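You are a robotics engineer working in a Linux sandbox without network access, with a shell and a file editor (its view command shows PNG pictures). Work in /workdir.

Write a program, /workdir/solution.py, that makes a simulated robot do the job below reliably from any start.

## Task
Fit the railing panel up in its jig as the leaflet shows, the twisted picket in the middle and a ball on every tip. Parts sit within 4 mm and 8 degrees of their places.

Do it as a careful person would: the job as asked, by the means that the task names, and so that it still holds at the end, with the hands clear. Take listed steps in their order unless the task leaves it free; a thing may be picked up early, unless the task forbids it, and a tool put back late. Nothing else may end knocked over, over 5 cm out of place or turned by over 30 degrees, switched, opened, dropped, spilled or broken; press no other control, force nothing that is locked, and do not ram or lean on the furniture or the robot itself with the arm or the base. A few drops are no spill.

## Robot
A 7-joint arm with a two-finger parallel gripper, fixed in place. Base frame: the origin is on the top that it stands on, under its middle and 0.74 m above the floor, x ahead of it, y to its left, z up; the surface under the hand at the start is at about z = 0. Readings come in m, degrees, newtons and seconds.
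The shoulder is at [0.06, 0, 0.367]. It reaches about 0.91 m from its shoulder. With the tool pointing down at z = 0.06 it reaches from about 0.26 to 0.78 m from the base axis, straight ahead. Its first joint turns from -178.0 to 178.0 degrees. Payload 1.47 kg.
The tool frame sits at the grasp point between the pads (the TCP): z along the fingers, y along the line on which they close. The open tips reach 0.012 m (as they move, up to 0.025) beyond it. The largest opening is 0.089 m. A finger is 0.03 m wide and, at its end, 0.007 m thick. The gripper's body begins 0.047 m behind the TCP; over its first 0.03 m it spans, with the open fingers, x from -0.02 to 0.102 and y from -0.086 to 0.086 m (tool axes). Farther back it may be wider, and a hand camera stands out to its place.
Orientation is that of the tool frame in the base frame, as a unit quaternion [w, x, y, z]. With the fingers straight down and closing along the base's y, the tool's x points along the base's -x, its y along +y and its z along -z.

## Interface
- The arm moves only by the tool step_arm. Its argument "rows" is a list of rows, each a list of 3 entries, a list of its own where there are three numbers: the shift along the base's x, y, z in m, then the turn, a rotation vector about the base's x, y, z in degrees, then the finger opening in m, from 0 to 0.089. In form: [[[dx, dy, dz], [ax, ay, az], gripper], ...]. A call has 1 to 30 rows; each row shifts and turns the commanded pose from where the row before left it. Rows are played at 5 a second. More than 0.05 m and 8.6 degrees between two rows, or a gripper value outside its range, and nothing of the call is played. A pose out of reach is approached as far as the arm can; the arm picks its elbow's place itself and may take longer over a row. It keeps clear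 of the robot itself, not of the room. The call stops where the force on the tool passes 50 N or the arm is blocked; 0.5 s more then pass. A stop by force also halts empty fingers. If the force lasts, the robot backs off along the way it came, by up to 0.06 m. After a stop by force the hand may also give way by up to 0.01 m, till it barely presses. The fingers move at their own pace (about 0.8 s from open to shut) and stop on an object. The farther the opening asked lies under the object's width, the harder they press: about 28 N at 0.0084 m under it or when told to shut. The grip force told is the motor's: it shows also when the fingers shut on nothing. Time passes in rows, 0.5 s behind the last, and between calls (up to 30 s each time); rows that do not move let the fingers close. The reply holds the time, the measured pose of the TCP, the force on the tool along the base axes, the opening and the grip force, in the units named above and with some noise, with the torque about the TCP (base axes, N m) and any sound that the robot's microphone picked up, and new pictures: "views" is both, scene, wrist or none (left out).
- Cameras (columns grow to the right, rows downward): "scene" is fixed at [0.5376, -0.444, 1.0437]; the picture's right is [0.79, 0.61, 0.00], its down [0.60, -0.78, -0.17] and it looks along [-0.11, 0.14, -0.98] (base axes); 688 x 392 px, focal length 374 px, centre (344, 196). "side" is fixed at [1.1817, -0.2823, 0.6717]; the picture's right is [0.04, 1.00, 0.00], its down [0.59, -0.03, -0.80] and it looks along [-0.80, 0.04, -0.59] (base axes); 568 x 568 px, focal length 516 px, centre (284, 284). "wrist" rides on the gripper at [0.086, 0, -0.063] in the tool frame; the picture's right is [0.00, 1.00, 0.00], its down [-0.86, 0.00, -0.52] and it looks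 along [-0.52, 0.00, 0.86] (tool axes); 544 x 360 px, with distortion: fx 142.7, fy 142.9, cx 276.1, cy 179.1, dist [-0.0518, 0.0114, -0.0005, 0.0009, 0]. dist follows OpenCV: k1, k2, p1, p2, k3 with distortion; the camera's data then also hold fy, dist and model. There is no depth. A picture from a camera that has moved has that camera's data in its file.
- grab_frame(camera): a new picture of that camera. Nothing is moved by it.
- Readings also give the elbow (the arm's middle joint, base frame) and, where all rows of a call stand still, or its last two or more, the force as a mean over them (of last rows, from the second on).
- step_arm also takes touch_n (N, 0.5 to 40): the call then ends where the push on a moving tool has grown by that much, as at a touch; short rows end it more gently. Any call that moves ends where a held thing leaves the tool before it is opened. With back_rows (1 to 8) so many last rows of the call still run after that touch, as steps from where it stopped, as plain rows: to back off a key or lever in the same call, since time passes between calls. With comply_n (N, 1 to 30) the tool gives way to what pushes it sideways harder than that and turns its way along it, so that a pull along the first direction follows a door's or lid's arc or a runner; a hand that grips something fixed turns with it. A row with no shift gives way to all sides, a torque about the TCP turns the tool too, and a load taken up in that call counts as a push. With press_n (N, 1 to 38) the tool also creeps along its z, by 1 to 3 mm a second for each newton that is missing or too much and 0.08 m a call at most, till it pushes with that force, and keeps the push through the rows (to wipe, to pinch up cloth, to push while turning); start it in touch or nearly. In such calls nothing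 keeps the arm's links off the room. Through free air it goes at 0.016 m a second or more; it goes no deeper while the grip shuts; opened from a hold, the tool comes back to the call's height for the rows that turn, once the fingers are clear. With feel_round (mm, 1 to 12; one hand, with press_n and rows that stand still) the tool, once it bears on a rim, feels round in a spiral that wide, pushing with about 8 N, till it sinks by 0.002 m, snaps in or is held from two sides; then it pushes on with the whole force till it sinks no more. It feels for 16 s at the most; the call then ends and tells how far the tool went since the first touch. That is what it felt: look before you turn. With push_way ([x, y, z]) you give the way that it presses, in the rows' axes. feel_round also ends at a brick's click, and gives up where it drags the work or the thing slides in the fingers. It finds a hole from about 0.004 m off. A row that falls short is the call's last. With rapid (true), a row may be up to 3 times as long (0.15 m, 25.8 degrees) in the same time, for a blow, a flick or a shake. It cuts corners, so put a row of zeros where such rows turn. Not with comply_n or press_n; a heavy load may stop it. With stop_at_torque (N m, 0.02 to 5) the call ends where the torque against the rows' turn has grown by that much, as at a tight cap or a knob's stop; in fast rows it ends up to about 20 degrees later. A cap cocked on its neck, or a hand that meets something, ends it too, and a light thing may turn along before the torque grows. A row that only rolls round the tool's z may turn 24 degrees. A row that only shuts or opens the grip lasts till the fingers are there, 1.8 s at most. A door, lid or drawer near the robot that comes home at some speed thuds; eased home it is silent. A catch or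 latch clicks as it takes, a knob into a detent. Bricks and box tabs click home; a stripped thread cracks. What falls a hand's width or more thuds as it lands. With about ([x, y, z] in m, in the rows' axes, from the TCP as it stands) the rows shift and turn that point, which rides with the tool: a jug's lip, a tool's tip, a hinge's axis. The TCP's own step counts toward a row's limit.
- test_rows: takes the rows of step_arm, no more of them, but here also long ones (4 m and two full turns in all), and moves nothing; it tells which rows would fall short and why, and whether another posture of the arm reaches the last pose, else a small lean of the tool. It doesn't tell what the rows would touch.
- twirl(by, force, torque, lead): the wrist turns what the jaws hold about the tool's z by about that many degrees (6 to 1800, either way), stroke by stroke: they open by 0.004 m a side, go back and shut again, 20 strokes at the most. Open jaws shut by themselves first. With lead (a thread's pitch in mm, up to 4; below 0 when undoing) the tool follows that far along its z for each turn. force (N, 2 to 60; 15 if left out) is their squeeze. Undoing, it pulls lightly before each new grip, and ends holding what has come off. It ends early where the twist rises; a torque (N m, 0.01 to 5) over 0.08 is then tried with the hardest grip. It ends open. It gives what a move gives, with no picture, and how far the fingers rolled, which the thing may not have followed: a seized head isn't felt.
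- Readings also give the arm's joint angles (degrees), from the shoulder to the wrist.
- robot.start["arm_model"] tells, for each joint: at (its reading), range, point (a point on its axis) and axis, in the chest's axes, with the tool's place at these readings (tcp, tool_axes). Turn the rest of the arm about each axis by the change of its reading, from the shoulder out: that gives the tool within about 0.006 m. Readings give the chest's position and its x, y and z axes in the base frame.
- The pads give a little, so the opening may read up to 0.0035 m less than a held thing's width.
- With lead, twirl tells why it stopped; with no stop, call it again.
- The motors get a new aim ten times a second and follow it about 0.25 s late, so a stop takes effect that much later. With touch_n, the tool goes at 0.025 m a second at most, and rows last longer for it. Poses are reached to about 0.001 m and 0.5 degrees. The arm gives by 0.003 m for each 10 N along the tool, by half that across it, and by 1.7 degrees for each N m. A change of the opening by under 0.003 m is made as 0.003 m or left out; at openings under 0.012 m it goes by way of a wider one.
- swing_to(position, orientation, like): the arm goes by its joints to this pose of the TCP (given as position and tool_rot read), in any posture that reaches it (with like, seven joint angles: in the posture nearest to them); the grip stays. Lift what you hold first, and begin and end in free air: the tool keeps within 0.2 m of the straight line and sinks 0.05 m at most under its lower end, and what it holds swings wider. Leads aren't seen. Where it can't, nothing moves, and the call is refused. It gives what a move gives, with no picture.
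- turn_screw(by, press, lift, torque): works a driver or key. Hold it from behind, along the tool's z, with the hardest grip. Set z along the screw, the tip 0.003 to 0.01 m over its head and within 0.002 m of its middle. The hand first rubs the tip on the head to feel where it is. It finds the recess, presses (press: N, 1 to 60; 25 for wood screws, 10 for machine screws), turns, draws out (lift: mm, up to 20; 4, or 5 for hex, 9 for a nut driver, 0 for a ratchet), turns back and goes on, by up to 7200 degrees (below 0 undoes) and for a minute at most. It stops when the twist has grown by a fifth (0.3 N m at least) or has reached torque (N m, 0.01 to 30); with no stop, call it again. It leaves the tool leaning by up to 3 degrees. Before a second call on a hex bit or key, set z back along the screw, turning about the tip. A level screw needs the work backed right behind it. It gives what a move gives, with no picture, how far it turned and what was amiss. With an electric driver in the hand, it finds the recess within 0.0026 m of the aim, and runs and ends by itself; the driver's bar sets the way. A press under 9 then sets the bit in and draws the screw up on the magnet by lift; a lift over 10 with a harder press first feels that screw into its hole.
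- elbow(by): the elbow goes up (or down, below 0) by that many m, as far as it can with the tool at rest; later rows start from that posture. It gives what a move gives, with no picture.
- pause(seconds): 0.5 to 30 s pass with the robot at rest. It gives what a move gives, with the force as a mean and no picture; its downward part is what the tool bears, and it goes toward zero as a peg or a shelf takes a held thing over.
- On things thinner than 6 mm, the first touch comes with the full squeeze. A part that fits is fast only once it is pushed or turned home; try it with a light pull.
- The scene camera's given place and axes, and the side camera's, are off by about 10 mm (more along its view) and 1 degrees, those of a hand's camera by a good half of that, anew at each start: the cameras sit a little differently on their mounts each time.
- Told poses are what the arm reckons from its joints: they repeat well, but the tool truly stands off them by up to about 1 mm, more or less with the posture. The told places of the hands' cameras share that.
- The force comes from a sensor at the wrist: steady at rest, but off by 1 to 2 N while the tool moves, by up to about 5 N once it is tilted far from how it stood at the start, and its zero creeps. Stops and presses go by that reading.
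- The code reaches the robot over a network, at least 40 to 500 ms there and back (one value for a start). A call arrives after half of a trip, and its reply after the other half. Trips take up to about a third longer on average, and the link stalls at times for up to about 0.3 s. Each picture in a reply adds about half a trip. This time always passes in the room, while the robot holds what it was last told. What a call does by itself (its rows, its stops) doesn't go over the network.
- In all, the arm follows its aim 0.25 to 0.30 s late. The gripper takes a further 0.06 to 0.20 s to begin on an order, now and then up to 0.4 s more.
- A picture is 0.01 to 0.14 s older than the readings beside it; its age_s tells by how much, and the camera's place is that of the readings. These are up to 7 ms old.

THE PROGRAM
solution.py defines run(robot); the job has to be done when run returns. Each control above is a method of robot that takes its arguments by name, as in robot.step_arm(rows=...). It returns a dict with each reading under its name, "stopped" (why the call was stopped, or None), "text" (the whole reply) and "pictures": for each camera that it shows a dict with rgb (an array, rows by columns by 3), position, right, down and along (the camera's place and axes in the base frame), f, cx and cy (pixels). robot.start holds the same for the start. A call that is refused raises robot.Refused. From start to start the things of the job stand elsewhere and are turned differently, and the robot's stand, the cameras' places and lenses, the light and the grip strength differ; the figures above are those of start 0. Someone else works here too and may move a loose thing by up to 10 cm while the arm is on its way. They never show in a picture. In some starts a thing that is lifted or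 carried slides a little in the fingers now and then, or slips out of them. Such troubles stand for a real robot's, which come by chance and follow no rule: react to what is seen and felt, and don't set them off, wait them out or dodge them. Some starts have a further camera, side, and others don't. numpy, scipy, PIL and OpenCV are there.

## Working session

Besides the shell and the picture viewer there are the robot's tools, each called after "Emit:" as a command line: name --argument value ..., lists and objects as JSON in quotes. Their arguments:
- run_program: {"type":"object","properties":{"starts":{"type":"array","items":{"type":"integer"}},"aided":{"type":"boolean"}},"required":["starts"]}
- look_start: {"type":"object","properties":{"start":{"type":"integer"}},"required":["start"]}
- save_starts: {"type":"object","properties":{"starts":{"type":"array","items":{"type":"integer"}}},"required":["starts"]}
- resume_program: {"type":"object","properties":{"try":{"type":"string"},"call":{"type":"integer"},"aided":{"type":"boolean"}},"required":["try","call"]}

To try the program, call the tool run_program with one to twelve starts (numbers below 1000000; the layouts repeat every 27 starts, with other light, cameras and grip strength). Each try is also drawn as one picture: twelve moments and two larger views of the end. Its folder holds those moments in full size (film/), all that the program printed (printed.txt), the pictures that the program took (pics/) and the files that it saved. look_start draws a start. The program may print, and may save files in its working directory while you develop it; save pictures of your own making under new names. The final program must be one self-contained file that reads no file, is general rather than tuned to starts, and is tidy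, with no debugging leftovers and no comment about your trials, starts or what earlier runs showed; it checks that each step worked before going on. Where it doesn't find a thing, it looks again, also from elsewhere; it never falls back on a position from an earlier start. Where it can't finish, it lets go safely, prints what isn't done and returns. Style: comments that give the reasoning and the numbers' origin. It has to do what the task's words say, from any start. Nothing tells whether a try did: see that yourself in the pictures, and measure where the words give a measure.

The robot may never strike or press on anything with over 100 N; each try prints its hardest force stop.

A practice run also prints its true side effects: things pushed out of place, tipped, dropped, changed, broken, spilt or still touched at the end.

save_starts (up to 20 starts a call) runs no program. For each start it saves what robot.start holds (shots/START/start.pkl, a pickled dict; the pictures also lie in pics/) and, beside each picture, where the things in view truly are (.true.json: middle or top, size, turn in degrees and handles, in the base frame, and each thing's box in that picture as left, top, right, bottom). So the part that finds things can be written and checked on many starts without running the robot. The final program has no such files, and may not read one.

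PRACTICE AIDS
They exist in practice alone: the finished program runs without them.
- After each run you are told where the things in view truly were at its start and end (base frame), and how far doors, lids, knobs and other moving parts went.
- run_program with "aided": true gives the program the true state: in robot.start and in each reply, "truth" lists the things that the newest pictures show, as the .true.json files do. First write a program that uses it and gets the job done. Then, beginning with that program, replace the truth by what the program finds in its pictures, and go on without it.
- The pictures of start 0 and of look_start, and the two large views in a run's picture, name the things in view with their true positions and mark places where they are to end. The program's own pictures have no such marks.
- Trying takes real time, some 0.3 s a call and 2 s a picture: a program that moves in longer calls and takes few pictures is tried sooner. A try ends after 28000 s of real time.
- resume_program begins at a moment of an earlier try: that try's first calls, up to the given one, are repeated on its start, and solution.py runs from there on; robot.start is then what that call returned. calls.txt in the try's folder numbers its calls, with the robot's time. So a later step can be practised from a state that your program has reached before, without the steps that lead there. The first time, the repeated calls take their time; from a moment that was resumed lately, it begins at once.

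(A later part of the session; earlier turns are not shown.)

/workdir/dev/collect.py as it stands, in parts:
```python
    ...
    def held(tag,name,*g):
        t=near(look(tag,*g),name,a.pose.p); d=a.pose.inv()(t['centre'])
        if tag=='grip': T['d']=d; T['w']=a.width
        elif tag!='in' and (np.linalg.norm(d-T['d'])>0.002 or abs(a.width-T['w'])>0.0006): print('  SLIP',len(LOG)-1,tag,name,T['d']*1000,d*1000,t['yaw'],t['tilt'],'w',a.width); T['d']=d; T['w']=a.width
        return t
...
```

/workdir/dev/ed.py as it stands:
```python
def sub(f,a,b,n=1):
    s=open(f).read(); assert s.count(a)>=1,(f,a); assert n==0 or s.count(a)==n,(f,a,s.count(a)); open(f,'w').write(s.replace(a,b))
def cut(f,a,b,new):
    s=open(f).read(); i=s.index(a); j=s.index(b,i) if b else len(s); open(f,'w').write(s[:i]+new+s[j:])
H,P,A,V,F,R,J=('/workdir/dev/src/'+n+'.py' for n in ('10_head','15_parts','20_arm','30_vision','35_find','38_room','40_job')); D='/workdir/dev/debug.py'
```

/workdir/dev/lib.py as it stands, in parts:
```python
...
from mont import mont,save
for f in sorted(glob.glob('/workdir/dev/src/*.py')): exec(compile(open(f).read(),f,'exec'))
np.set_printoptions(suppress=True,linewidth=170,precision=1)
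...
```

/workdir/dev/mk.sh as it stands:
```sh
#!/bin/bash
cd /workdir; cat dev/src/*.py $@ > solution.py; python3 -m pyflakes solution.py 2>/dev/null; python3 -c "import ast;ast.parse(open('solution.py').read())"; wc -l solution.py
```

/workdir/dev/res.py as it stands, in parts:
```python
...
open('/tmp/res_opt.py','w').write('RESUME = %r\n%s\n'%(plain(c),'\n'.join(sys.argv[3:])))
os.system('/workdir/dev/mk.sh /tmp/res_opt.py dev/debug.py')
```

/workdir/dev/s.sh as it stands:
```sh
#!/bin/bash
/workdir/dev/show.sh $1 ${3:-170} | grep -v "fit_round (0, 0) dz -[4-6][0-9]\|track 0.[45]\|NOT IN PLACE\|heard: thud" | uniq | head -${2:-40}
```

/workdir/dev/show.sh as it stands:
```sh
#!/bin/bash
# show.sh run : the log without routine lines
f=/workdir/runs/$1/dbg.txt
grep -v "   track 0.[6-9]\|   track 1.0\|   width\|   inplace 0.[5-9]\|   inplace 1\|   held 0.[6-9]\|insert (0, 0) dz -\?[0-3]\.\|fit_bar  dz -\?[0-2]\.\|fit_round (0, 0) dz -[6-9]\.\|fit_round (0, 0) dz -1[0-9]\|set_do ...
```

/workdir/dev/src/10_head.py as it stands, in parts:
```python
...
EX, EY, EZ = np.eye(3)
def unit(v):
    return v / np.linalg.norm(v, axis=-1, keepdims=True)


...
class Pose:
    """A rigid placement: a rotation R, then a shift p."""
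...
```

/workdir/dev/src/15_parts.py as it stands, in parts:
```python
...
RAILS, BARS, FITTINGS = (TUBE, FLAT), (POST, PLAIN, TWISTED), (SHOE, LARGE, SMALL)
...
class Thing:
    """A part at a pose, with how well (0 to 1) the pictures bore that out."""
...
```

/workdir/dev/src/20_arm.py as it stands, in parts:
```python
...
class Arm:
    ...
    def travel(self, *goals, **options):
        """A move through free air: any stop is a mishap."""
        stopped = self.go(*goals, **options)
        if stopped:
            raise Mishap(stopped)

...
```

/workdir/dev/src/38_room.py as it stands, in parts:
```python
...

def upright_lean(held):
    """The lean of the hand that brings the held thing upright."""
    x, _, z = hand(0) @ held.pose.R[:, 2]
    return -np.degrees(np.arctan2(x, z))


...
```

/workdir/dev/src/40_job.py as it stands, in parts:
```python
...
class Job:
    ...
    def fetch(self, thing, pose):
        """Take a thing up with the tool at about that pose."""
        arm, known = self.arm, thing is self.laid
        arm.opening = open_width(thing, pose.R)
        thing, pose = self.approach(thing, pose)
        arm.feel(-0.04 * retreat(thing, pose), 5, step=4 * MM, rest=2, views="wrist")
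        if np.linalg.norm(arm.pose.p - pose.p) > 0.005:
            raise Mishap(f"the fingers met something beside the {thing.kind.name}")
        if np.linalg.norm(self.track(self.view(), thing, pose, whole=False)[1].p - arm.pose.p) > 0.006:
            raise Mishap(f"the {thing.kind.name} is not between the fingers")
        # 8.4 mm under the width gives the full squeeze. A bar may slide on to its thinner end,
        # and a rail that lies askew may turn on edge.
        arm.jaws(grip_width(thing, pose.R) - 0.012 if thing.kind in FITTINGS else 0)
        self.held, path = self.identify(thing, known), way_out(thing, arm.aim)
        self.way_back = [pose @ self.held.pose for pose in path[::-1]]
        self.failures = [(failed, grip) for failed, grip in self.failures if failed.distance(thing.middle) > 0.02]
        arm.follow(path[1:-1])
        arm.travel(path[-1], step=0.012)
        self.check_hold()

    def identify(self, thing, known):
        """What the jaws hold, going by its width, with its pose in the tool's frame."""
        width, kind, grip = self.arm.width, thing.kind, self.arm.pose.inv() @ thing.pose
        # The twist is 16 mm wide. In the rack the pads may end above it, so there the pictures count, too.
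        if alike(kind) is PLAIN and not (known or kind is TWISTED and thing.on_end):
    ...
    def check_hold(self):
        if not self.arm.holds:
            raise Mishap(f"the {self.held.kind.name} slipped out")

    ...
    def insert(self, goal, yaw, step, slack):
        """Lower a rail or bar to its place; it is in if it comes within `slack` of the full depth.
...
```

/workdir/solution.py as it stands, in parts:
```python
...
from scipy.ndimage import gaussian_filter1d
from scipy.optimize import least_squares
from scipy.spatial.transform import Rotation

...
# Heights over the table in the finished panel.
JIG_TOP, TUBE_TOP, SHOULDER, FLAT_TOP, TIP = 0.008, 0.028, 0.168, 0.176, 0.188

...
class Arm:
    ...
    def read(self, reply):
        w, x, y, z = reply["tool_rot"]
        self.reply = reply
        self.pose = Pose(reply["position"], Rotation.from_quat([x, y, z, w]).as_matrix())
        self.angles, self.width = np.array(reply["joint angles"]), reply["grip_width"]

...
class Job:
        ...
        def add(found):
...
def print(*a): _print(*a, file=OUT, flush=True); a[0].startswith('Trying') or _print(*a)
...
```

View /tmp/a.png

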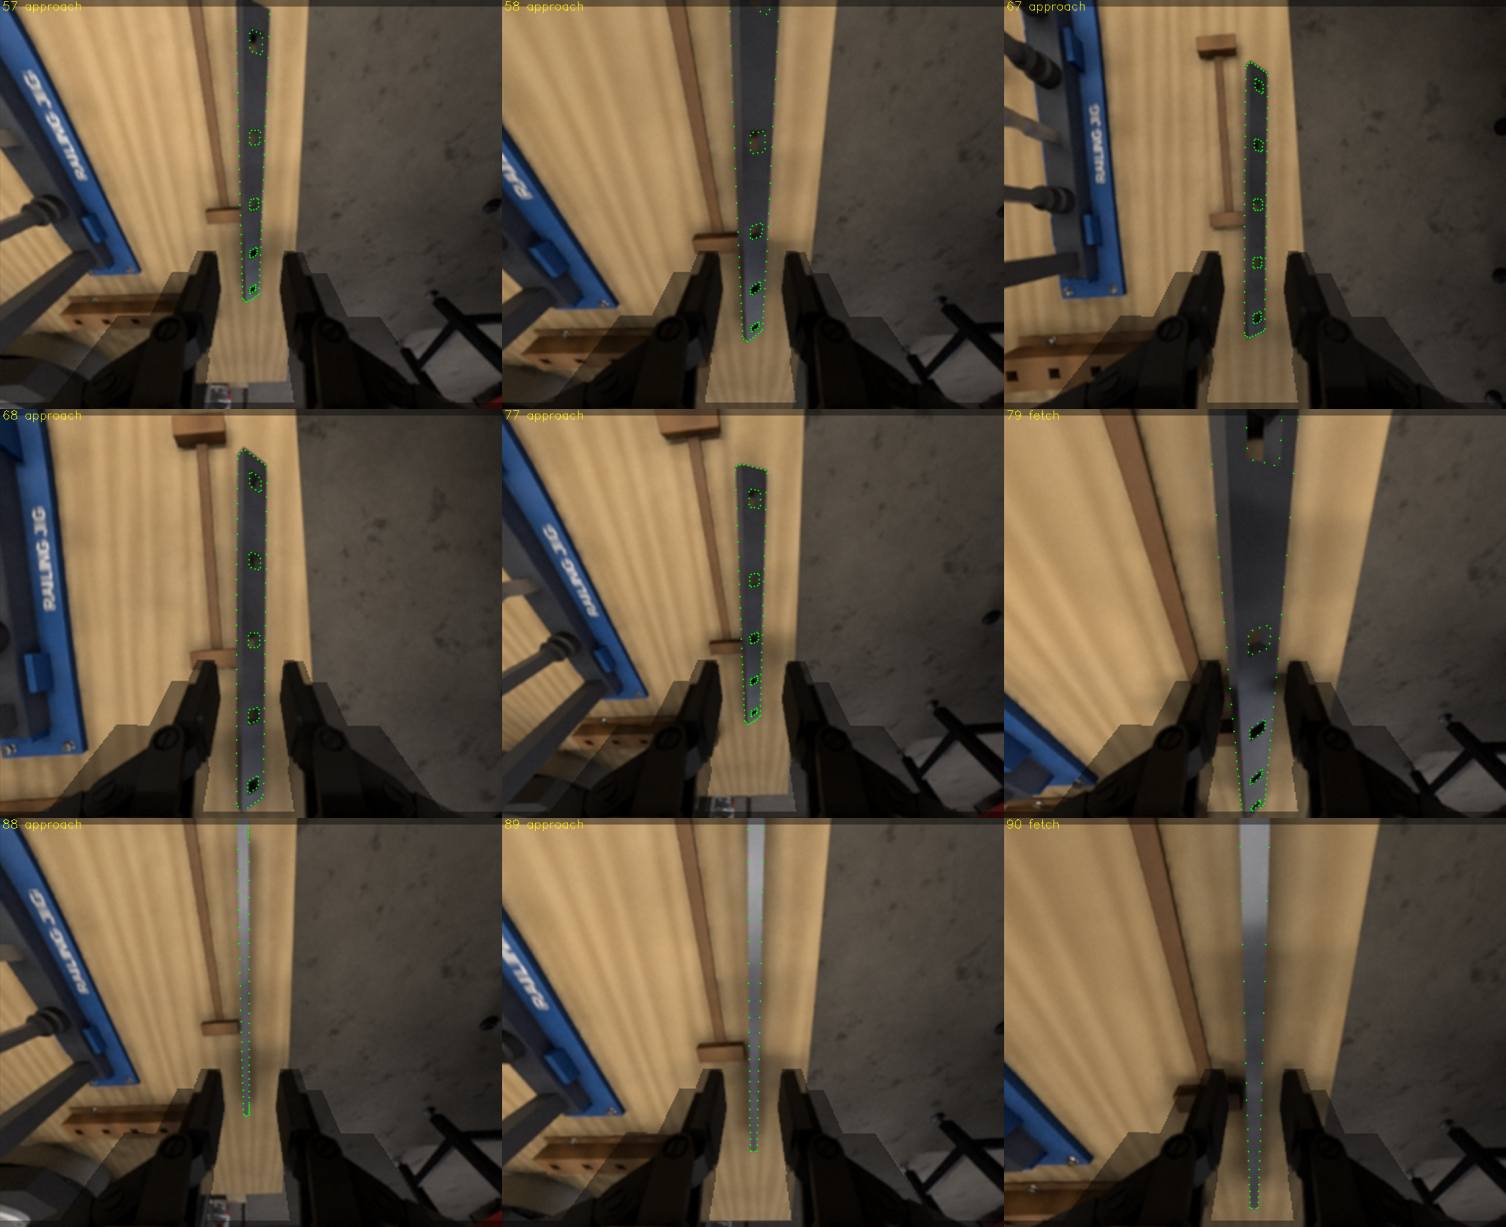

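```bash
cd /workdir/dev; python3 - <<'E'
import sys; sys.path.insert(0,'/workdir/dev')
from ed import *
sub(R,'''def upright_lean(held):''','''def turned_on_edge(held):
    """A rail in the tool's frame once it has rolled on until its faces lie against the pads."""
    x, z = unit(held.axis * [1, 0, 1]), np.copysign(1, held.pose.R[1, 2]) * EY
    return Thing(held.kind, Pose(held.middle * [1, 0, 1], np.column_stack([x, np.cross(z, x), z])))


def upright_lean(held):''')
sub(J,'''        arm.travel(path[-1], step=0.012)
        self.check_hold()

''','''        arm.travel(path[-1], step=0.012)
        self.check_hold()
        if thing.kind in RAILS and arm.width < thing.kind.width - 0.005:
            self.held = turned_on_edge(self.held)
            self.way_back = [pose @ self.held.pose for pose in path[::-1]]

''')
E
cat res.py; python3 res.py 041_start111 298
```

```text
# res.py RUN CALL [extra python] : build solution.py to go on from that call
import sys,pickle,os,numpy as np
run,call=sys.argv[1],int(sys.argv[2]); L=pickle.load(open(f'/workdir/runs/{run}/log.pkl','rb')); c=pickle.load(open(f'/workdir/runs/{run}/cal.pkl','rb'))
l=[x for x in L if x['call']>=call and x['tag']!='inspect'][0]
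def plain(x):
    if isinstance(x,dict): return {k:plain(v) for k,v in x.items()}
    if isinstance(x,(list,tuple)): return [plain(v) for v in x]
    return x.tolist() if hasattr(x,'tolist') else x
c['fitted']=l['fitted']; print(c['fitted'])
open('/tmp/res_opt.py','w').write('RESUME = %r\n%s\n'%(plain(c),'\n'.join(sys.argv[3:])))
os.system('/workdir/dev/mk.sh /tmp/res_opt.py dev/debug.py')
1984 solution.py
[('shoe', -1), ('shoe', 1), ('twisted picket', 0), ('end post', 2), ('end post', -2), ('plain picket', -1), ('plain picket', 1), ('tube rail', 0)]
```

```bash
cd /workdir; cat dev/opt.py; dev/mk.sh dev/opt.py dev/debug.py; df -h /workdir | tail -1; du -sh runs
```

```text
DROP = 0.0
1983 solution.py
/dev/vda        252G   10G   72G  13% /
8.4G	runs
```

Emit:
run_program --starts '[138,149,151,157,131,128]' --aided true

```text
start 138: the program ran to its end; ended at 879 s after 487 calls; force stops 0; side effects: none; picture: runs/042_start138/film.png
truly, at the start (base frame, m): punched tube rail middle [0.386, -0.377, 0.01], turned -3.0 degrees; punched flat rail middle [0.346, -0.471, 0.011], turned -4.0 degrees; end post middle [0.17, -0.374, 0.098], turned 0.0 degrees; end post middle [0.17, -0.324, 0.098], turned 0.0 degrees; plain picket middle [0.17, -0.274, 0.094], turned 0.0 degrees; twisted picket middle [0.17, -0.224, 0.094], turned 0.0 degrees; plain picket middle [0.17, -0.174, 0.094], turned 0.0 degrees; cast picket shoe middle [0.572, -0.409, 0.012], turned 3.0 degrees; cast picket shoe middle [0.631, -0.461, 0.012], turned 8.0 degrees; large ball finial middle [0.674, -0.305, 0.026], turned 9.0 degrees; small ball finial middle [0.563, -0.114, 0.02], turned -14.0 degrees; small ball finial middle [0.752, -0.193, 0.02], turned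 7.0 degrees; small ball finial middle [0.616, -0.169, 0.02], turned -17.0 degrees; large ball finial middle [0.747, -0.302, 0.026], turned 0.0 degrees; leaflet middle [0.556, 0.103, 0.133], turned 10.0 degrees
truly, at the end (base frame, m): punched tube rail middle [0.429, -0.264, 0.018], turned 0.0 degrees; punched flat rail middle [0.43, -0.264, 0.172], turned -180.0 degrees; end post middle [0.3, -0.264, 0.098], turned 3.0 degrees; end post middle [0.56, -0.264, 0.098], turned 3.0 degrees; plain picket middle [0.495, -0.264, 0.098], turned 2.0 degrees; twisted picket middle [0.429, -0.264, 0.098], turned 3.0 degrees; plain picket middle [0.364, -0.264, 0.098], turned 2.0 degrees; cast picket shoe middle [0.494, -0.264, 0.04], turned -89.0 degrees; cast picket shoe middle [0.364, -0.264, 0.04], turned -89.0 degrees; large ball finial middle [0.56, -0.264, 0.202], turned -88.0 degrees; small ball finial middle [0.365, -0.264, 0.196], turned -88.0 degrees; small ball finial middle [0.495, -0.264, 0.196], turned -88.0 degrees; small ball finial middle [0.43, -0.264, 0.196], turned -88.0 degrees; large ball finial middle [0.299, -0.265, 0.202], turned -89.0 degrees
The panel is fitted up.

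start 149: the program ran to its end; ended at 1438 s after 748 calls; force stops 0; side effects: none; picture: runs/042_start149/film.png
truly, at the start (base frame, m): punched tube rail middle [0.466, -0.395, 0.01], turned -6.0 degrees; punched flat rail middle [0.342, -0.471, 0.011], turned -4.0 degrees; end post middle [0.17, -0.374, 0.098], turned 0.0 degrees; end post middle [0.17, -0.324, 0.098], turned 0.0 degrees; plain picket middle [0.17, -0.274, 0.094], turned 0.0 degrees; twisted picket middle [0.17, -0.224, 0.094], turned 0.0 degrees; plain picket middle [0.17, -0.174, 0.094], turned 0.0 degrees; cast picket shoe middle [0.667, -0.395, 0.012], turned -30.0 degrees; cast picket shoe middle [0.799, -0.272, 0.012], turned 5.0 degrees; large ball finial middle [0.651, -0.302, 0.026], turned 6.0 degrees; small ball finial middle [0.561, -0.114, 0.02], turned 13.0 degrees; small ball finial middle [0.63, -0.128, 0.02], turned 7.0 degrees; small ball finial middle [0.726, -0.206, 0.02], turned -31.0 degrees; large ball finial middle [0.735, -0.294, 0.026], turned -25.0 degrees; leaflet middle [0.609, 0.202, 0.133], turned 0.0 degrees
truly, at the end (base frame, m): punched tube rail middle [0.43, -0.264, 0.018], turned 0.0 degrees; punched flat rail middle [0.43, -0.265, 0.172], turned 0.0 degrees; end post middle [0.3, -0.264, 0.098], turned 3.0 degrees; end post middle [0.56, -0.264, 0.098], turned 3.0 degrees; plain picket middle [0.495, -0.264, 0.098], turned 3.0 degrees; twisted picket middle [0.43, -0.264, 0.098], turned 3.0 degrees; plain picket middle [0.365, -0.264, 0.098], turned 3.0 degrees; cast picket shoe middle [0.364, -0.265, 0.04], turned -89.0 degrees; cast picket shoe middle [0.495, -0.264, 0.04], turned -86.0 degrees; large ball finial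 middle [0.3, -0.265, 0.202], turned 92.0 degrees; small ball finial middle [0.365, -0.265, 0.196], turned 92.0 degrees; small ball finial middle [0.43, -0.265, 0.196], turned -87.0 degrees; small ball finial middle [0.495, -0.265, 0.196], turned -87.0 degrees; large ball finial middle [0.56, -0.264, 0.202], turned -88.0 degrees
The panel is fitted up.

start 151: the program ran to its end; ended at 1094 s after 537 calls; force stops 0; side effects: none; picture: runs/042_start151/film.png
truly, at the start (base frame, m): punched tube rail middle [0.437, -0.366, 0.01], turned 5.0 degrees; punched flat rail middle [0.51, -0.473, 0.011], turned 8.0 degrees; end post middle [0.17, -0.374, 0.098], turned 0.0 degrees; end post middle [0.17, -0.324, 0.098], turned 0.0 degrees; plain picket middle [0.17, -0.274, 0.094], turned 0.0 degrees; twisted picket middle [0.17, -0.224, 0.094], turned 0.0 degrees; plain picket middle [0.17, -0.174, 0.094], turned 0.0 degrees; cast picket shoe middle [0.657, -0.263, 0.012], turned 28.0 degrees; cast picket shoe middle [0.729, -0.462, 0.012], turned 22.0 degrees; large ball finial middle [0.666, -0.326, 0.026], turned 2.0 degrees; small ball finial middle [0.586, -0.126, 0.02], turned 30.0 degrees; small ball finial middle [0.753, -0.129, 0.02], turned 19.0 degrees; small ball finial middle [0.634, -0.128, 0.02], turned -32.0 degrees; large ball finial middle [0.725, -0.318, 0.026], turned 32.0 degrees; leaflet middle [0.489, 0.12, 0.133], turned -4.0 degrees
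truly, at the end (base frame, m): punched tube rail middle [0.43, -0.264, 0.018], turned 0.0 degrees; punched flat rail middle [0.43, -0.264, 0.172], turned 0.0 degrees; end post middle [0.3, -0.264, 0.098], turned 3.0 degrees; end post middle [0.56, -0.264, 0.098], turned 3.0 degrees; plain picket middle [0.495, -0.264, 0.098], turned 3.0 degrees; twisted picket middle [0.43, -0.264, 0.098], turned 3.0 degrees; plain picket middle [0.365, -0.264, 0.098], turned 3.0 degrees; cast picket shoe middle [0.365, -0.265, 0.04], turned 2.0 degrees; cast picket shoe middle [0.495, -0.264, 0.04], turned -88.0 degrees; large ball finial middle [0.3, -0.265, 0.202], turned -88.0 degrees; small ball finial middle [0.365, -0.265, 0.196], turned -88.0 degrees; small ball finial middle [0.495, -0.265, 0.196], turned -87.0 degrees; small ball finial middle [0.43, -0.265, 0.196], turned -88.0 degrees; large ball finial middle [0.56, -0.265, 0.202], turned -88.0 degrees
The panel is fitted up.

start 157: the program ran to its end; ended at 1155 s after 576 calls; force stops 0; side effects: none; picture: runs/042_start157/film.png
truly, at the start (base frame, m): punched tube rail middle [0.419, -0.347, 0.01], turned -5.0 degrees; punched flat rail middle [0.51, -0.445, 0.015], turned 1.0 degrees; end post middle [0.17, -0.374, 0.098], turned 0.0 degrees; end post middle [0.17, -0.324, 0.098], turned 0.0 degrees; plain picket middle [0.17, -0.274, 0.094], turned 0.0 degrees; twisted picket middle [0.17, -0.224, 0.094], turned 0.0 degrees; plain picket middle [0.17, -0.174, 0.094], turned 0.0 degrees; cast picket shoe middle [0.638, -0.386, 0.012], turned 38.0 degrees; cast picket shoe middle [0.759, -0.359, 0.012], turned 2.0 degrees; large ball finial middle [0.651, -0.308, 0.026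], turned -26.0 degrees; small ball finial middle [0.562, -0.165, 0.02], turned -20.0 degrees; small ball finial middle [0.695, -0.224, 0.02], turned 4.0 degrees; small ball finial middle [0.606, -0.156, 0.02], turned 1.0 degrees; large ball finial middle [0.782, -0.269, 0.026], turned -17.0 degrees
truly, at the end (base frame, m): punched tube rail middle [0.43, -0.264, 0.018], turned 0.0 degrees; punched flat rail middle [0.43, -0.264, 0.172], turned 0.0 degrees; end post middle [0.3, -0.264, 0.098], turned 2.0 degrees; end post middle [0.56, -0.264, 0.098], turned 3.0 degrees; plain picket middle [0.495, -0.264, 0.098], turned 2.0 degrees; twisted picket middle [0.43, -0.264, 0.098], turned 3.0 degrees; plain picket middle [0.365, -0.264, 0.098], turned 3.0 degrees; cast picket shoe middle [0.365, -0.264, 0.04], turned 2.0 degrees; cast picket shoe middle [0.495, -0.264, 0.04], turned -88.0 degrees; large ball finial middle [0.3, -0.265, 0.202], turned -87.0 degrees; small ball finial middle [0.365, -0.264, 0.196], turned -88.0 degrees; small ball finial middle [0.495, -0.264, 0.196], turned -88.0 degrees; small ball finial middle [0.43, -0.264, 0.196], turned -88.0 degrees; large ball finial middle [0.56, -0.264, 0.202], turned -87.0 degrees; leaflet middle [0.482, 0.003, 0.133], turned 3.0 degrees
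The panel is fitted up.

start 131: the program ran to its end; ended at 878 s after 460 calls; force stops 0; side effects: none; picture: runs/042_start131/film.png
truly, at the start (base frame, m): punched tube rail middle [0.466, -0.34, 0.01], turned 2.0 degrees; punched flat rail middle [0.518, -0.423, 0.016], turned 2.0 degrees; end post middle [0.17, -0.374, 0.098], turned 0.0 degrees; end post middle [0.17, -0.324, 0.098], turned 0.0 degrees; plain picket middle [0.17, -0.274, 0.094], turned 0.0 degrees; twisted picket middle [0.17, -0.224, 0.094], turned 0.0 degrees; plain picket middle [0.17, -0.174, 0.094], turned 0.0 degrees; cast picket shoe middle [0.655, -0.365, 0.012], turned -1.0 degrees; cast picket shoe middle [0.771, -0.364, 0.012], turned 12.0 degrees; large ball finial middle [0.671, -0.311, 0.026], turned -15.0 degrees; small ball finial middle [0.636, -0.201, 0.02], turned -28.0 degrees; small ball finial middle [0.723, -0.224, 0.02], turned 25.0 degrees; small ball finial middle [0.829, -0.211, 0.012], turned 61.0 degrees; large ball finial middle [0.78, -0.294, 0.026], turned -22.0 degrees
truly, at the end (base frame, m): punched tube rail middle [0.43, -0.264, 0.018], turned 0.0 degrees; punched flat rail middle [0.43, -0.264, 0.172], turned 0.0 degrees; end post middle [0.3, -0.264, 0.098], turned 2.0 degrees; end post middle [0.56, -0.264, 0.098], turned 3.0 degrees; plain picket middle [0.495, -0.264, 0.098], turned 2.0 degrees; twisted picket middle [0.43, -0.264, 0.098], turned 2.0 degrees; plain picket middle [0.365, -0.264, 0.098], turned 2.0 degrees; cast picket shoe middle [0.364, -0.264, 0.04], turned -89.0 degrees; cast picket shoe middle [0.494, -0.264, 0.04], turned -88.0 degrees; large ball finial middle [0.56, -0.264, 0.202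], turned -89.0 degrees; small ball finial middle [0.43, -0.264, 0.196], turned -88.0 degrees; small ball finial middle [0.495, -0.265, 0.196], turned -88.0 degrees; small ball finial middle [0.365, -0.265, 0.196], turned -178.0 degrees; large ball finial middle [0.3, -0.265, 0.202], turned -87.0 degrees
The panel is fitted up.

start 128: the program ran to its end; ended at 792 s after 425 calls; force stops 0; side effects: none; picture: runs/042_start128/film.png
truly, at the start (base frame, m): punched tube rail middle [0.456, -0.366, 0.01], turned 0.0 degrees; punched flat rail middle [0.432, -0.404, 0.004], turned 0.0 degrees; end post middle [0.17, -0.374, 0.098], turned 0.0 degrees; end post middle [0.17, -0.324, 0.098], turned 0.0 degrees; plain picket middle [0.17, -0.274, 0.094], turned 0.0 degrees; twisted picket middle [0.17, -0.224, 0.094], turned 0.0 degrees; plain picket middle [0.17, -0.174, 0.094], turned 0.0 degrees; cast picket shoe middle [0.646, -0.406, 0.012], turned -1.0 degrees; cast picket shoe middle [0.773, -0.354, 0.012], turned 7.0 degrees; large ball finial middle [0.665, -0.311, 0.026], turned 6.0 degrees; small ball finial middle [0.612, -0.157, 0.02], turned -11.0 degrees; small ball finial middle [0.685, -0.23, 0.02], turned -23.0 degrees; small ball finial middle [0.718, -0.182, 0.02], turned 26.0 degrees; large ball finial middle [0.736, -0.288, 0.026], turned -38.0 degrees; leaflet middle [0.492, 0.038, 0.133], turned 1.0 degrees
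truly, at the end (base frame, m): punched tube rail middle [0.43, -0.264, 0.018], turned 0.0 degrees; punched flat rail middle [0.43, -0.264, 0.172], turned 0.0 degrees; end post middle [0.3, -0.265, 0.098], turned 3.0 degrees; end post middle [0.56, -0.264, 0.098], turned 3.0 degrees; plain picket middle [0.495, -0.264, 0.098], turned 2.0 degrees; twisted picket middle [0.43, -0.264, 0.098], turned 3.0 degrees; plain picket middle [0.365, -0.264, 0.098], turned 3.0 degrees; cast picket shoe middle [0.365, -0.265, 0.04], turned -88.0 degrees; cast picket shoe middle [0.495, -0.264, 0.04], turned -87.0 degrees; large ball finial middle [0.3, -0.265, 0.202], turned -87.0 degrees; small ball finial middle [0.365, -0.265, 0.196], turned -88.0 degrees; small ball finial middle [0.496, -0.264, 0.196], turned -88.0 degrees; small ball finial middle [0.43, -0.265, 0.196], turned -88.0 degrees; large ball finial middle [0.56, -0.264, 0.202], turned -88.0 degrees; leaflet middle [0.492, 0.038, 0.133], turned 1.0 degrees
The panel is fitted up.
```

```bash
cd /workdir; for r in 138 149 151 157 131 128; do echo "== $r"; dev/s.sh 042_start$r 45 150 | grep -v "track 0.3\|held 0.5\|held 1.0\|jig \[" ; done 2>&1 | cut -c1-150 | head -130
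```

```text
== 138
[c76 v21] LAID 0s large[ 528 -164 34] 1.00
[c242 v56] FETCH t=462 flat [ 347 -469 11](z0.77 h176) 0.71 cost 21 [ 348 -469 27] y356 l8
Trying again: the fingers met something beside the flat rail
[c268 v66] ROUND 9s kept 5 of 5; missing 0; flat [ 347 -469 11](z0.77 h176) 0.69
[c286 v69] set_down dz 7.1 [ 268 -428 29] y30 l-0
[c288 v69] LAID 1s flat [ 289 -404 4] 1.00
[c302 v73] insert (0, 0) dz 23.4 [ 427 -264 213] y180 l-0
[c308 v73] insert (1, 0) dz 20.0 [ 428 -263 209] y180 l-1
[c313 v73] insert (-1, 0) dz 23.5 [ 426 -266 213] y180 l-1
[c319 v73] insert (0, 1) dz 23.9 [ 428 -264 213] y180 l-0
[c323 v73] insert (0, -1) dz 23.9 [ 427 -267 213] y180 l-1
[c329 v73] insert (2, 0) dz 4.1 [ 429 -264 193] y180 l-0
The panel is fitted up.
[c487 v104] END t=879 cpu=63
== 149
[c65 v21] STOP swing_to the held thing left the tool
Trying again: the held thing left the tool
[c84 v29] ROUND 10s kept 12 of 12; missing 0; large[ 626 -261 35] 0.87
[c90 v31] track 0.12 d [ 0.8 -0.1 -0. ] err[ -19. -106.8 9. ] tilt 87
Trying again: the large ball is not where it was
[c111 v39] ROUND 13s kept 11 of 12; missing 0; large[ 647 -156 18](z0.17 h-95) 1.05; small[ 627 -117 29] 0.97
[c116 v40] track 1.17 d [-0.3 -0.9 0.1] err[-0.9 -0.3 -0.2] tilt 79
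[c117 v41] track 1.15 d [-0.2 0.6 0.1] err[-1.1 0.3 -0.1] tilt 79
[c131 v42] LAID 2s large[ 710 -124 18](z0.17 h150) 1.00
[c131 v42] FETCH t=295 large[ 710 -124 18](z0.17 h150) 1.00 cost 17 [ 710 -124 27] y150 l55
[c136 v43] track 1.14 d [-0.9 -0.2 -0. ] err[ 0.5 -1. -0.5] tilt 79
[c137 v44] track 1.16 d [-0.2 0.4 0.1] err[ 0.3 -0.7 -0.4] tilt 79
[c152 v45] LAID 0s large[610 -64 34] 1.00
[c160 v48] STOP step_arm stopped in row 4: the held thing left the tool
[c181 v56] ROUND 2s kept 12 of 12; missing 0; shoe[ 787 -274 11] 1.00
[c199 v59] LAID 0s shoe[ 590 -164 12] 1.00
Trying again: the fingers met something beside the flat rail
[c397 v104] ROUND 11s kept 5 of 5; missing 0; flat [ 342 -471 11](z0.80 h176) 0.67
Trying again: the fingers met something beside the flat rail
[c424 v114] ROUND 10s kept 5 of 5; missing 0; flat [ 342 -471 11](z0.80 h176) 0.69
[c424 v114] RAKE [ 357 -479 46] y176 l0
[c455 v124] ROUND 10s kept 5 of 5; missing 0; flat [ 281 -468 11](z0.85 h174) 0.68
[c470 v127] LAID 0s flat [ 290 -484 4] 1.00
[c551 v145] STOP swing_to the held thing left the tool
Trying again: the held thing left the tool
[c581 v156] ROUND 3s kept 2 of 2; missing 0; small[ 474 -194 12](z0.00 h11) 0.76
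[c581 v156] FETCH t=1148 small[ 474 -194 12](z0.00 h11) 0.76 cost 44 [ 479 -190 38] y221 l-20
[c593 v159] STOP step_arm stopped in row 3: the held thing left the tool
[c623 v170] ROUND 1s kept 2 of 2; missing 0; small[ 454 -207 13](z0.00 h-143) 0.92
[c623 v170] FETCH t=1223 small[ 454 -207 13](z0.00 h-143) 0.92 cost 41 [ 458 -202 39] y232 l-20
[c641 v173] LAID 1s small[ 470 -144 12](z-0.00 h30) 1.00
[c660 v176] LAID 0s small[ 510 -124 29] 1.00
The panel is fitted up.
[c748 v196] END t=1438 cpu=133
== 151
[c68 v21] LAID 0s shoe[ 550 -164 12] 1.00
[c84 v24] LAID 0s shoe[ 530 -364 12] 1.00
[c145 v38] held 0.46 d [ 0. 0. -0.1] [0.1 0.4 0. ] err[0.2 0.2 2.7] tilt 0
[c212 v52] STOP swing_to the held thing left the tool
Trying again: the held thing left the tool
[c242 v63] ROUND 11s kept 6 of 7; missing 0; flat [ 510 -473 11](z0.80 h8) 0.68; shoe[ 453 -328 15](z-0.25 h41) 0.98
[c242 v63] FETCH t=500 shoe[ 453 -328 15](z-0.25 h41) 0.98 cost 39 [ 449 -332 38] y41 l-20
[c258 v66] LAID 0s shoe[ 450 -364 14](z-0.10 h-150) 1.00
[c274 v69] set_down dz 4.1 [ 439 -379 28] y210 l-15
[c276 v69] LAID 0s shoe[ 434 -382 12] 1.00
[c319 v78] fit_round (0, 0) dz -3.2 [ 367 -265 209] y32 l0
Trying again: the fingers met something beside the flat rail
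[c357 v89] ROUND 10s kept 5 of 5; missing 0; flat [ 510 -473 12](z0.86 h8) 0.70
[c373 v92] LAID 0s flat [ 450 -384 4] 1.00
The panel is fitted up.
[c537 v127] END t=1094 cpu=81
== 157
[c69 v21] LAID 0s large[ 570 -364 35] 1.00
[c84 v24] LAID 0s large[ 670 -164 35] 1.00
[c100 v27] LAID 1s shoe[ 510 -364 12] 1.00
[c233 v55] STOP step_arm stopped in row 1: the held thing left the tool
[c262 v66] ROUND 2s kept 7 of 7; missing 0; shoe[ 502 -381 13] 1.00
[c271 v69] STOP step_arm stopped in row 4: the held thing left the tool
[c302 v80] ROUND 2s kept 7 of 7; missing 0; shoe[ 504 -380 13] 1.00
[c432 v104] fit_round (1, 0) dz -6.3 [ 560 -263 215] y107 l-1
[c433 v104] fit_round (1, 0) dz -6.2 [ 561 -263 215] y107 l-1
[c434 v104] fit_round (1, 0) dz -6.3 [ 561 -263 215] y107 l-0
[c444 v104] fit_round (-1, 0) dz -6.1 [ 559 -263 216] y108 l-0
[c445 v104] fit_round (-1, 0) dz -6.2 [ 559 -263 215] y107 l-1
[c446 v104] fit_round (-1, 0) dz -6.1 [ 559 -263 216] y107 l-0
[c456 v104] fit_round (0, 1) dz -6.4 [ 559 -262 215] y108 l-1
[c457 v104] fit_round (0, 1) dz -6.4 [ 559 -262 215] y108 l-0
[c458 v104] fit_round (0, 1) dz -6.4 [ 559 -262 215] y108 l-0
[c468 v104] fit_round (0, -1) dz -6.0 [ 560 -265 216] y108 l-1
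[c469 v104] fit_round (0, -1) dz -6.0 [ 560 -265 216] y108 l-1
[c470 v104] fit_round (0, -1) dz -6.0 [ 560 -265 216] y108 l-0
The panel is fitted up.
[c576 v126] END t=1155 cpu=63
== 131
[c33 v13] UNSEEN plain picket [0.17, -0.174, 0.094] 0.0 0
[c72 v21] LAID 0s large[ 570 -165 35] 1.00
[c88 v24] LAID 0s shoe[ 570 -365 12] 1.00
[c103 v27] LAID 7s small[630 -45 13](z0.00 h-150) 1.00
[c121 v30] LAID 0s small[610 -65 30] 1.00
[c185 v44] fit_bar dz 6.8 [ 377 -265 192] y0 l36
The panel is fitted up.
[c460 v101] END t=878 cpu=64
== 128
[c69 v21] LAID 0s shoe[ 550 -164 12] 1.00
[c337 v78] track 0.05 d [ 0.2 -0.1 -0. ] err[-32.5 -48.3 1.6] tilt 0
Trying again: the small ball is not where it was
[c357 v86] ROUND 2s kept 1 of 1; missing 0; small[ 782 -222 31] 1.00
The panel is fitted up.
[c425 v101] END t=792 cpu=54
```

```bash
cd /workdir; awk '/c41[0-9] /,/c49[0-9] /' runs/042_start157/dbg.txt | grep -v "dz -6" | head -20 | cut -c1-150; echo; awk '/c268 /,/c33[0-9] /' runs/042_start138/dbg.txt | grep -v insert | head -20 | cut -c1-150; echo; sed -n 1,4p runs/042_start131/dbg.txt | cut -c1-700; awk '/c17[0-9] /,/c20[0-9] /' runs/042_start131/dbg.txt | head -14 | cut -c1-150
```

```text
[c410 v103]    track 0.56  d [-0.5  0.   0.1] err[-1.6  0.7  1. ] tilt 0
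[c411 v103]    width 35.1
[c415 v104]    held 0.85 d [ 1.5  0.  -0.9] [-0.   0.7  0. ] err[ 0.2 -0.5  2.1] tilt 0
[c474 v105]    held 0.88 d [-1.5  0.1  3.2] [-0.2 -2.5 -0. ] err[0.4 0.1 2.2] tilt 3
[c480 v105]    fit_round (0, 0) dz -9.8 [ 560 -264  215] y110 l2
[c486 v106]    inplace 0.76 large ball [0.2 0.3 0.2]
[c486 v106] FETCH t=988 small[ 562 -164  30] 1.08 cost 0 [ 562 -164   30] y164 l0
[c490 v107]    track 1.00  d [ 0.5 -0.4  0. ] err[0.1 0.2 1.6] tilt 0

[c268 v66] ROUND 9s kept 5 of 5; missing 0; flat [ 347 -469  11](z0.77 h176) 0.69
[c268 v66] FETCH t=511 flat [ 347 -469  11](z0.77 h176) 0.69 cost 35 [ 377 -471   25] y176 l0
[c272 v67]    track 0.75 holes 0.58 roll -38 d [-1.2 -0.2  0.1] err[-0.6  1.7 -0.2] tilt 39
[c273 v68]    track 0.72 holes 0.48 roll -38 d [-0.1 -0.4  0. ] err[-0.7  1.3 -0.2] tilt 39
[c278 v69]    track 0.70 holes 0.50 roll -38 d [-0.9 -0.3  0. ] err[-1.6  0.9 -0.2] tilt 39
[c279 v69]    width 24.0
[c286 v69]    set_down  dz 7.1 [ 268 -428   29] y30 l-0
[c288 v69] LAID 1s flat [ 289 -404  4] 1.00
[c288 v69] FETCH t=555 flat [ 289 -404  4] 1.00 cost 8 [ 289 -404   25] y210 l0
[c292 v70]    track 0.97 holes 0.94 roll 0 d [0.7 0.4 0. ] err[-0.5  1.   0. ] tilt 0
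[c293 v71]    track 0.94 holes 0.89 roll 0 d [-0.7 -0.3  0. ] err[-1.2  0.7  0. ] tilt 0
[c295 v72]    track 0.80 holes 0.71 roll 0 d [-0.5 -0.5  0. ] err[-1.7  0.2  0. ] tilt 0
[c296 v72]    width 24.8
[c300 v73]    held 0.83 d [ 2.8  0.  -3.3] [-0.   0.8 -0. ] err[2.4 0.4 4. ] tilt 0
[c334 v74]    inplace 0.54 flat rail [ 0.7 -0.1  0.8]

[c14 v5] jig [ 430.2 -264.6    0.8] -0.03 mount [-3.5  0.9 -0.6]
[c33 v13] ROUND 29s kept 0 of 0; missing 0; end p[ 171 -325 100] 0.93; end p[ 170 -374  99] 0.87; plain[ 171 -274  96] 0.86; twist[ 170 -224  96] 0.70; plain[ 166 -170 101] 0.59; flat [ 518 -424  17] 0.86; tube [ 467 -341  10] 0.77; shoe[ 772 -364  13] 1.00; shoe[ 656 -365  13] 1.00; small[ 636 -201  30] 1.00; small[ 723 -224  30] 0.98; large[ 671 -312  36] 0.97; small[ 837 -216  13](z0.00 h-28) 0.97; large[ 781 -295  35] 0.88
[c33 v13]    UNSEEN plain picket [0.17, -0.174, 0.094] 0.0 0
[c33 v13] FETCH t=61 tube [ 467 -341  10] 0.77 cost 4 [ 467 -341   25] y182 l0
[c172 v40]    inplace 0.60 end post [-0.1  0.2 -0.1]
[c172 v40] FETCH t=355 plain[ 166 -170 101] 0.59 cost 35 [ 166 -170  167] y0 l35
[c175 v41]    track 0.84  d [ 3.9 -4.3 -0. ] err[-0.3 -0.3  7. ] tilt 0
[c176 v42]    track 0.75  d [ 3.5 -3.8 -0.3] err[-0.7  0.1  6.8] tilt 0
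[c178 v43]    track 0.93  d [ 4.8 -4.3 -2.7] err[ 0.6 -0.3  4.3] tilt 0
[c179 v43]    width 12.0
[c183 v44]    held 0.98 d [-3.4  0.  -2.2] [ 0.1 -1.2  0.1] err[-0.7  0.9  7.6] tilt 1
[c185 v44]    fit_bar  dz 6.8 [ 377 -265  192] y0 l36
[c189 v45]    held 0.99 d [-1.2 -0.  -1. ] [0.1 1.2 0.1] err[0.8 0.5 1. ] tilt 1
[c191 v45]    fit_bar  dz -0.0 [ 374 -265  192] y0 l35
[c197 v45]    insert (0, 0) dz -0.0 [ 361 -265  172] y0 l35
[c202 v46]    inplace 0.62 plain picket [-0.1  1.1 -0. ]
```

```bash
cd /workdir; dev/mk.sh; awk 'length>120{print FILENAME": "FNR": "length}' solution.py; grep -n -i "truth\|debug\|pickle\|open(\|trial\|practice\|layout" solution.py; echo ---; grep -n -i "#.*\bstart\|\"\"\".*\bstart" solution.py; echo --- unused names; python3 - <<'E'
import ast,re,collections
src=open('/workdir/solution.py').read(); t=ast.parse(src)
names=set()
for n in ast.walk(t):
    if isinstance(n,(ast.FunctionDef,ast.ClassDef)): names.add(n.name)
    if isinstance(n,ast.Name) and isinstance(n.ctx,ast.Store): names.add(n.id)
    if isinstance(n,ast.Attribute) and isinstance(n.ctx,ast.Store): names.add(n.attr)
    if isinstance(n,(ast.Import,ast.ImportFrom)): names|={a.asname or a.name for a in n.names}
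loads=collections.Counter([n.id for n in ast.walk(t) if isinstance(n,ast.Name) and isinstance(n.ctx,ast.Load)]+[n.attr for n in ast.walk(t) if isinstance(n,ast.Attribute) and isinstance(n.ctx,ast.Load)])
print(sorted(n for n in names if not loads[n] and not n.startswith('__')))
# unused locals and arguments
for f in ast.walk(t):
    if isinstance(f,ast.FunctionDef):
        st={n.id for n in ast.walk(f) if isinstance(n,ast.Name) and isinstance(n.ctx,ast.Store)}|{a.arg for a in f.args.args}
        ld={n.id for n in ast.walk(f) if isinstance(n,ast.Name) and isinstance(n.ctx,ast.Load)}
        u=st-ld-{'_','self'}
        if u: print(f.name,u)
E
grep -n -B3 -A1 "^# -----" solution.py | grep -c .; python3 -m pycodestyle --max-line-length=120 solution.py 2>&1 | head
```

```text
1877 solution.py
---
237:    """Poses from start to goal, both included, at most `step` m and `pace` degrees apart."""
1435:                # What stood there from the start and was no part then is less likely to be one now.
--- unused names
['SHOULDER', '_', 'least_squares', 'run']
47
python3.13: No module named pycodestyle
```

```bash
cd /workdir/dev; python3 - <<'E'
import sys,glob; sys.path.insert(0,'/workdir/dev')
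from ed import *
sub(H,'from scipy.optimize import least_squares\n','')
sub(P,'JIG_TOP, TUBE_TOP, SHOULDER, FLAT_TOP, TIP = 0.008, 0.028, 0.168, 0.176, 0.188','JIG_TOP, TUBE_TOP, FLAT_TOP, TIP = 0.008, 0.028, 0.176, 0.188')
sub(J,'# What stood there from the start and was no part then is less likely to be one now.','# What stood there at the first look and was no part then is less likely to be one now.')
fs=sorted(glob.glob('/workdir/dev/src/*.py'))
for i,f in enumerate(fs):
    s=open(f).read().strip('\n')+'\n'
    open(f,'w').write(('\n\n' if i else '')+s)
E
cd ..; dev/mk.sh; python3 -c "import solution"; python3 - <<'E'
import re
L=open('/workdir/solution.py').read().split('\n')
for i,l in enumerate(L):
    if l!=l.rstrip(): print('trail',i+1)
    if re.match(r'(def|class|@)',l) and not L[i-1].startswith(('@','#')) and (L[i-1] or L[i-2]): print('blank',i+1,l)
    if not l and i>2 and not L[i-1] and not L[i-2]: print('three',i+1)
E
cp solution.py dev/final_043.py; grep -c SHOULDER dev/*.py | grep -v ":0"
```

```text
1876 solution.py
blank 230 def tip_reach(opening):
blank 394 def ramp(x, zero, one):
```

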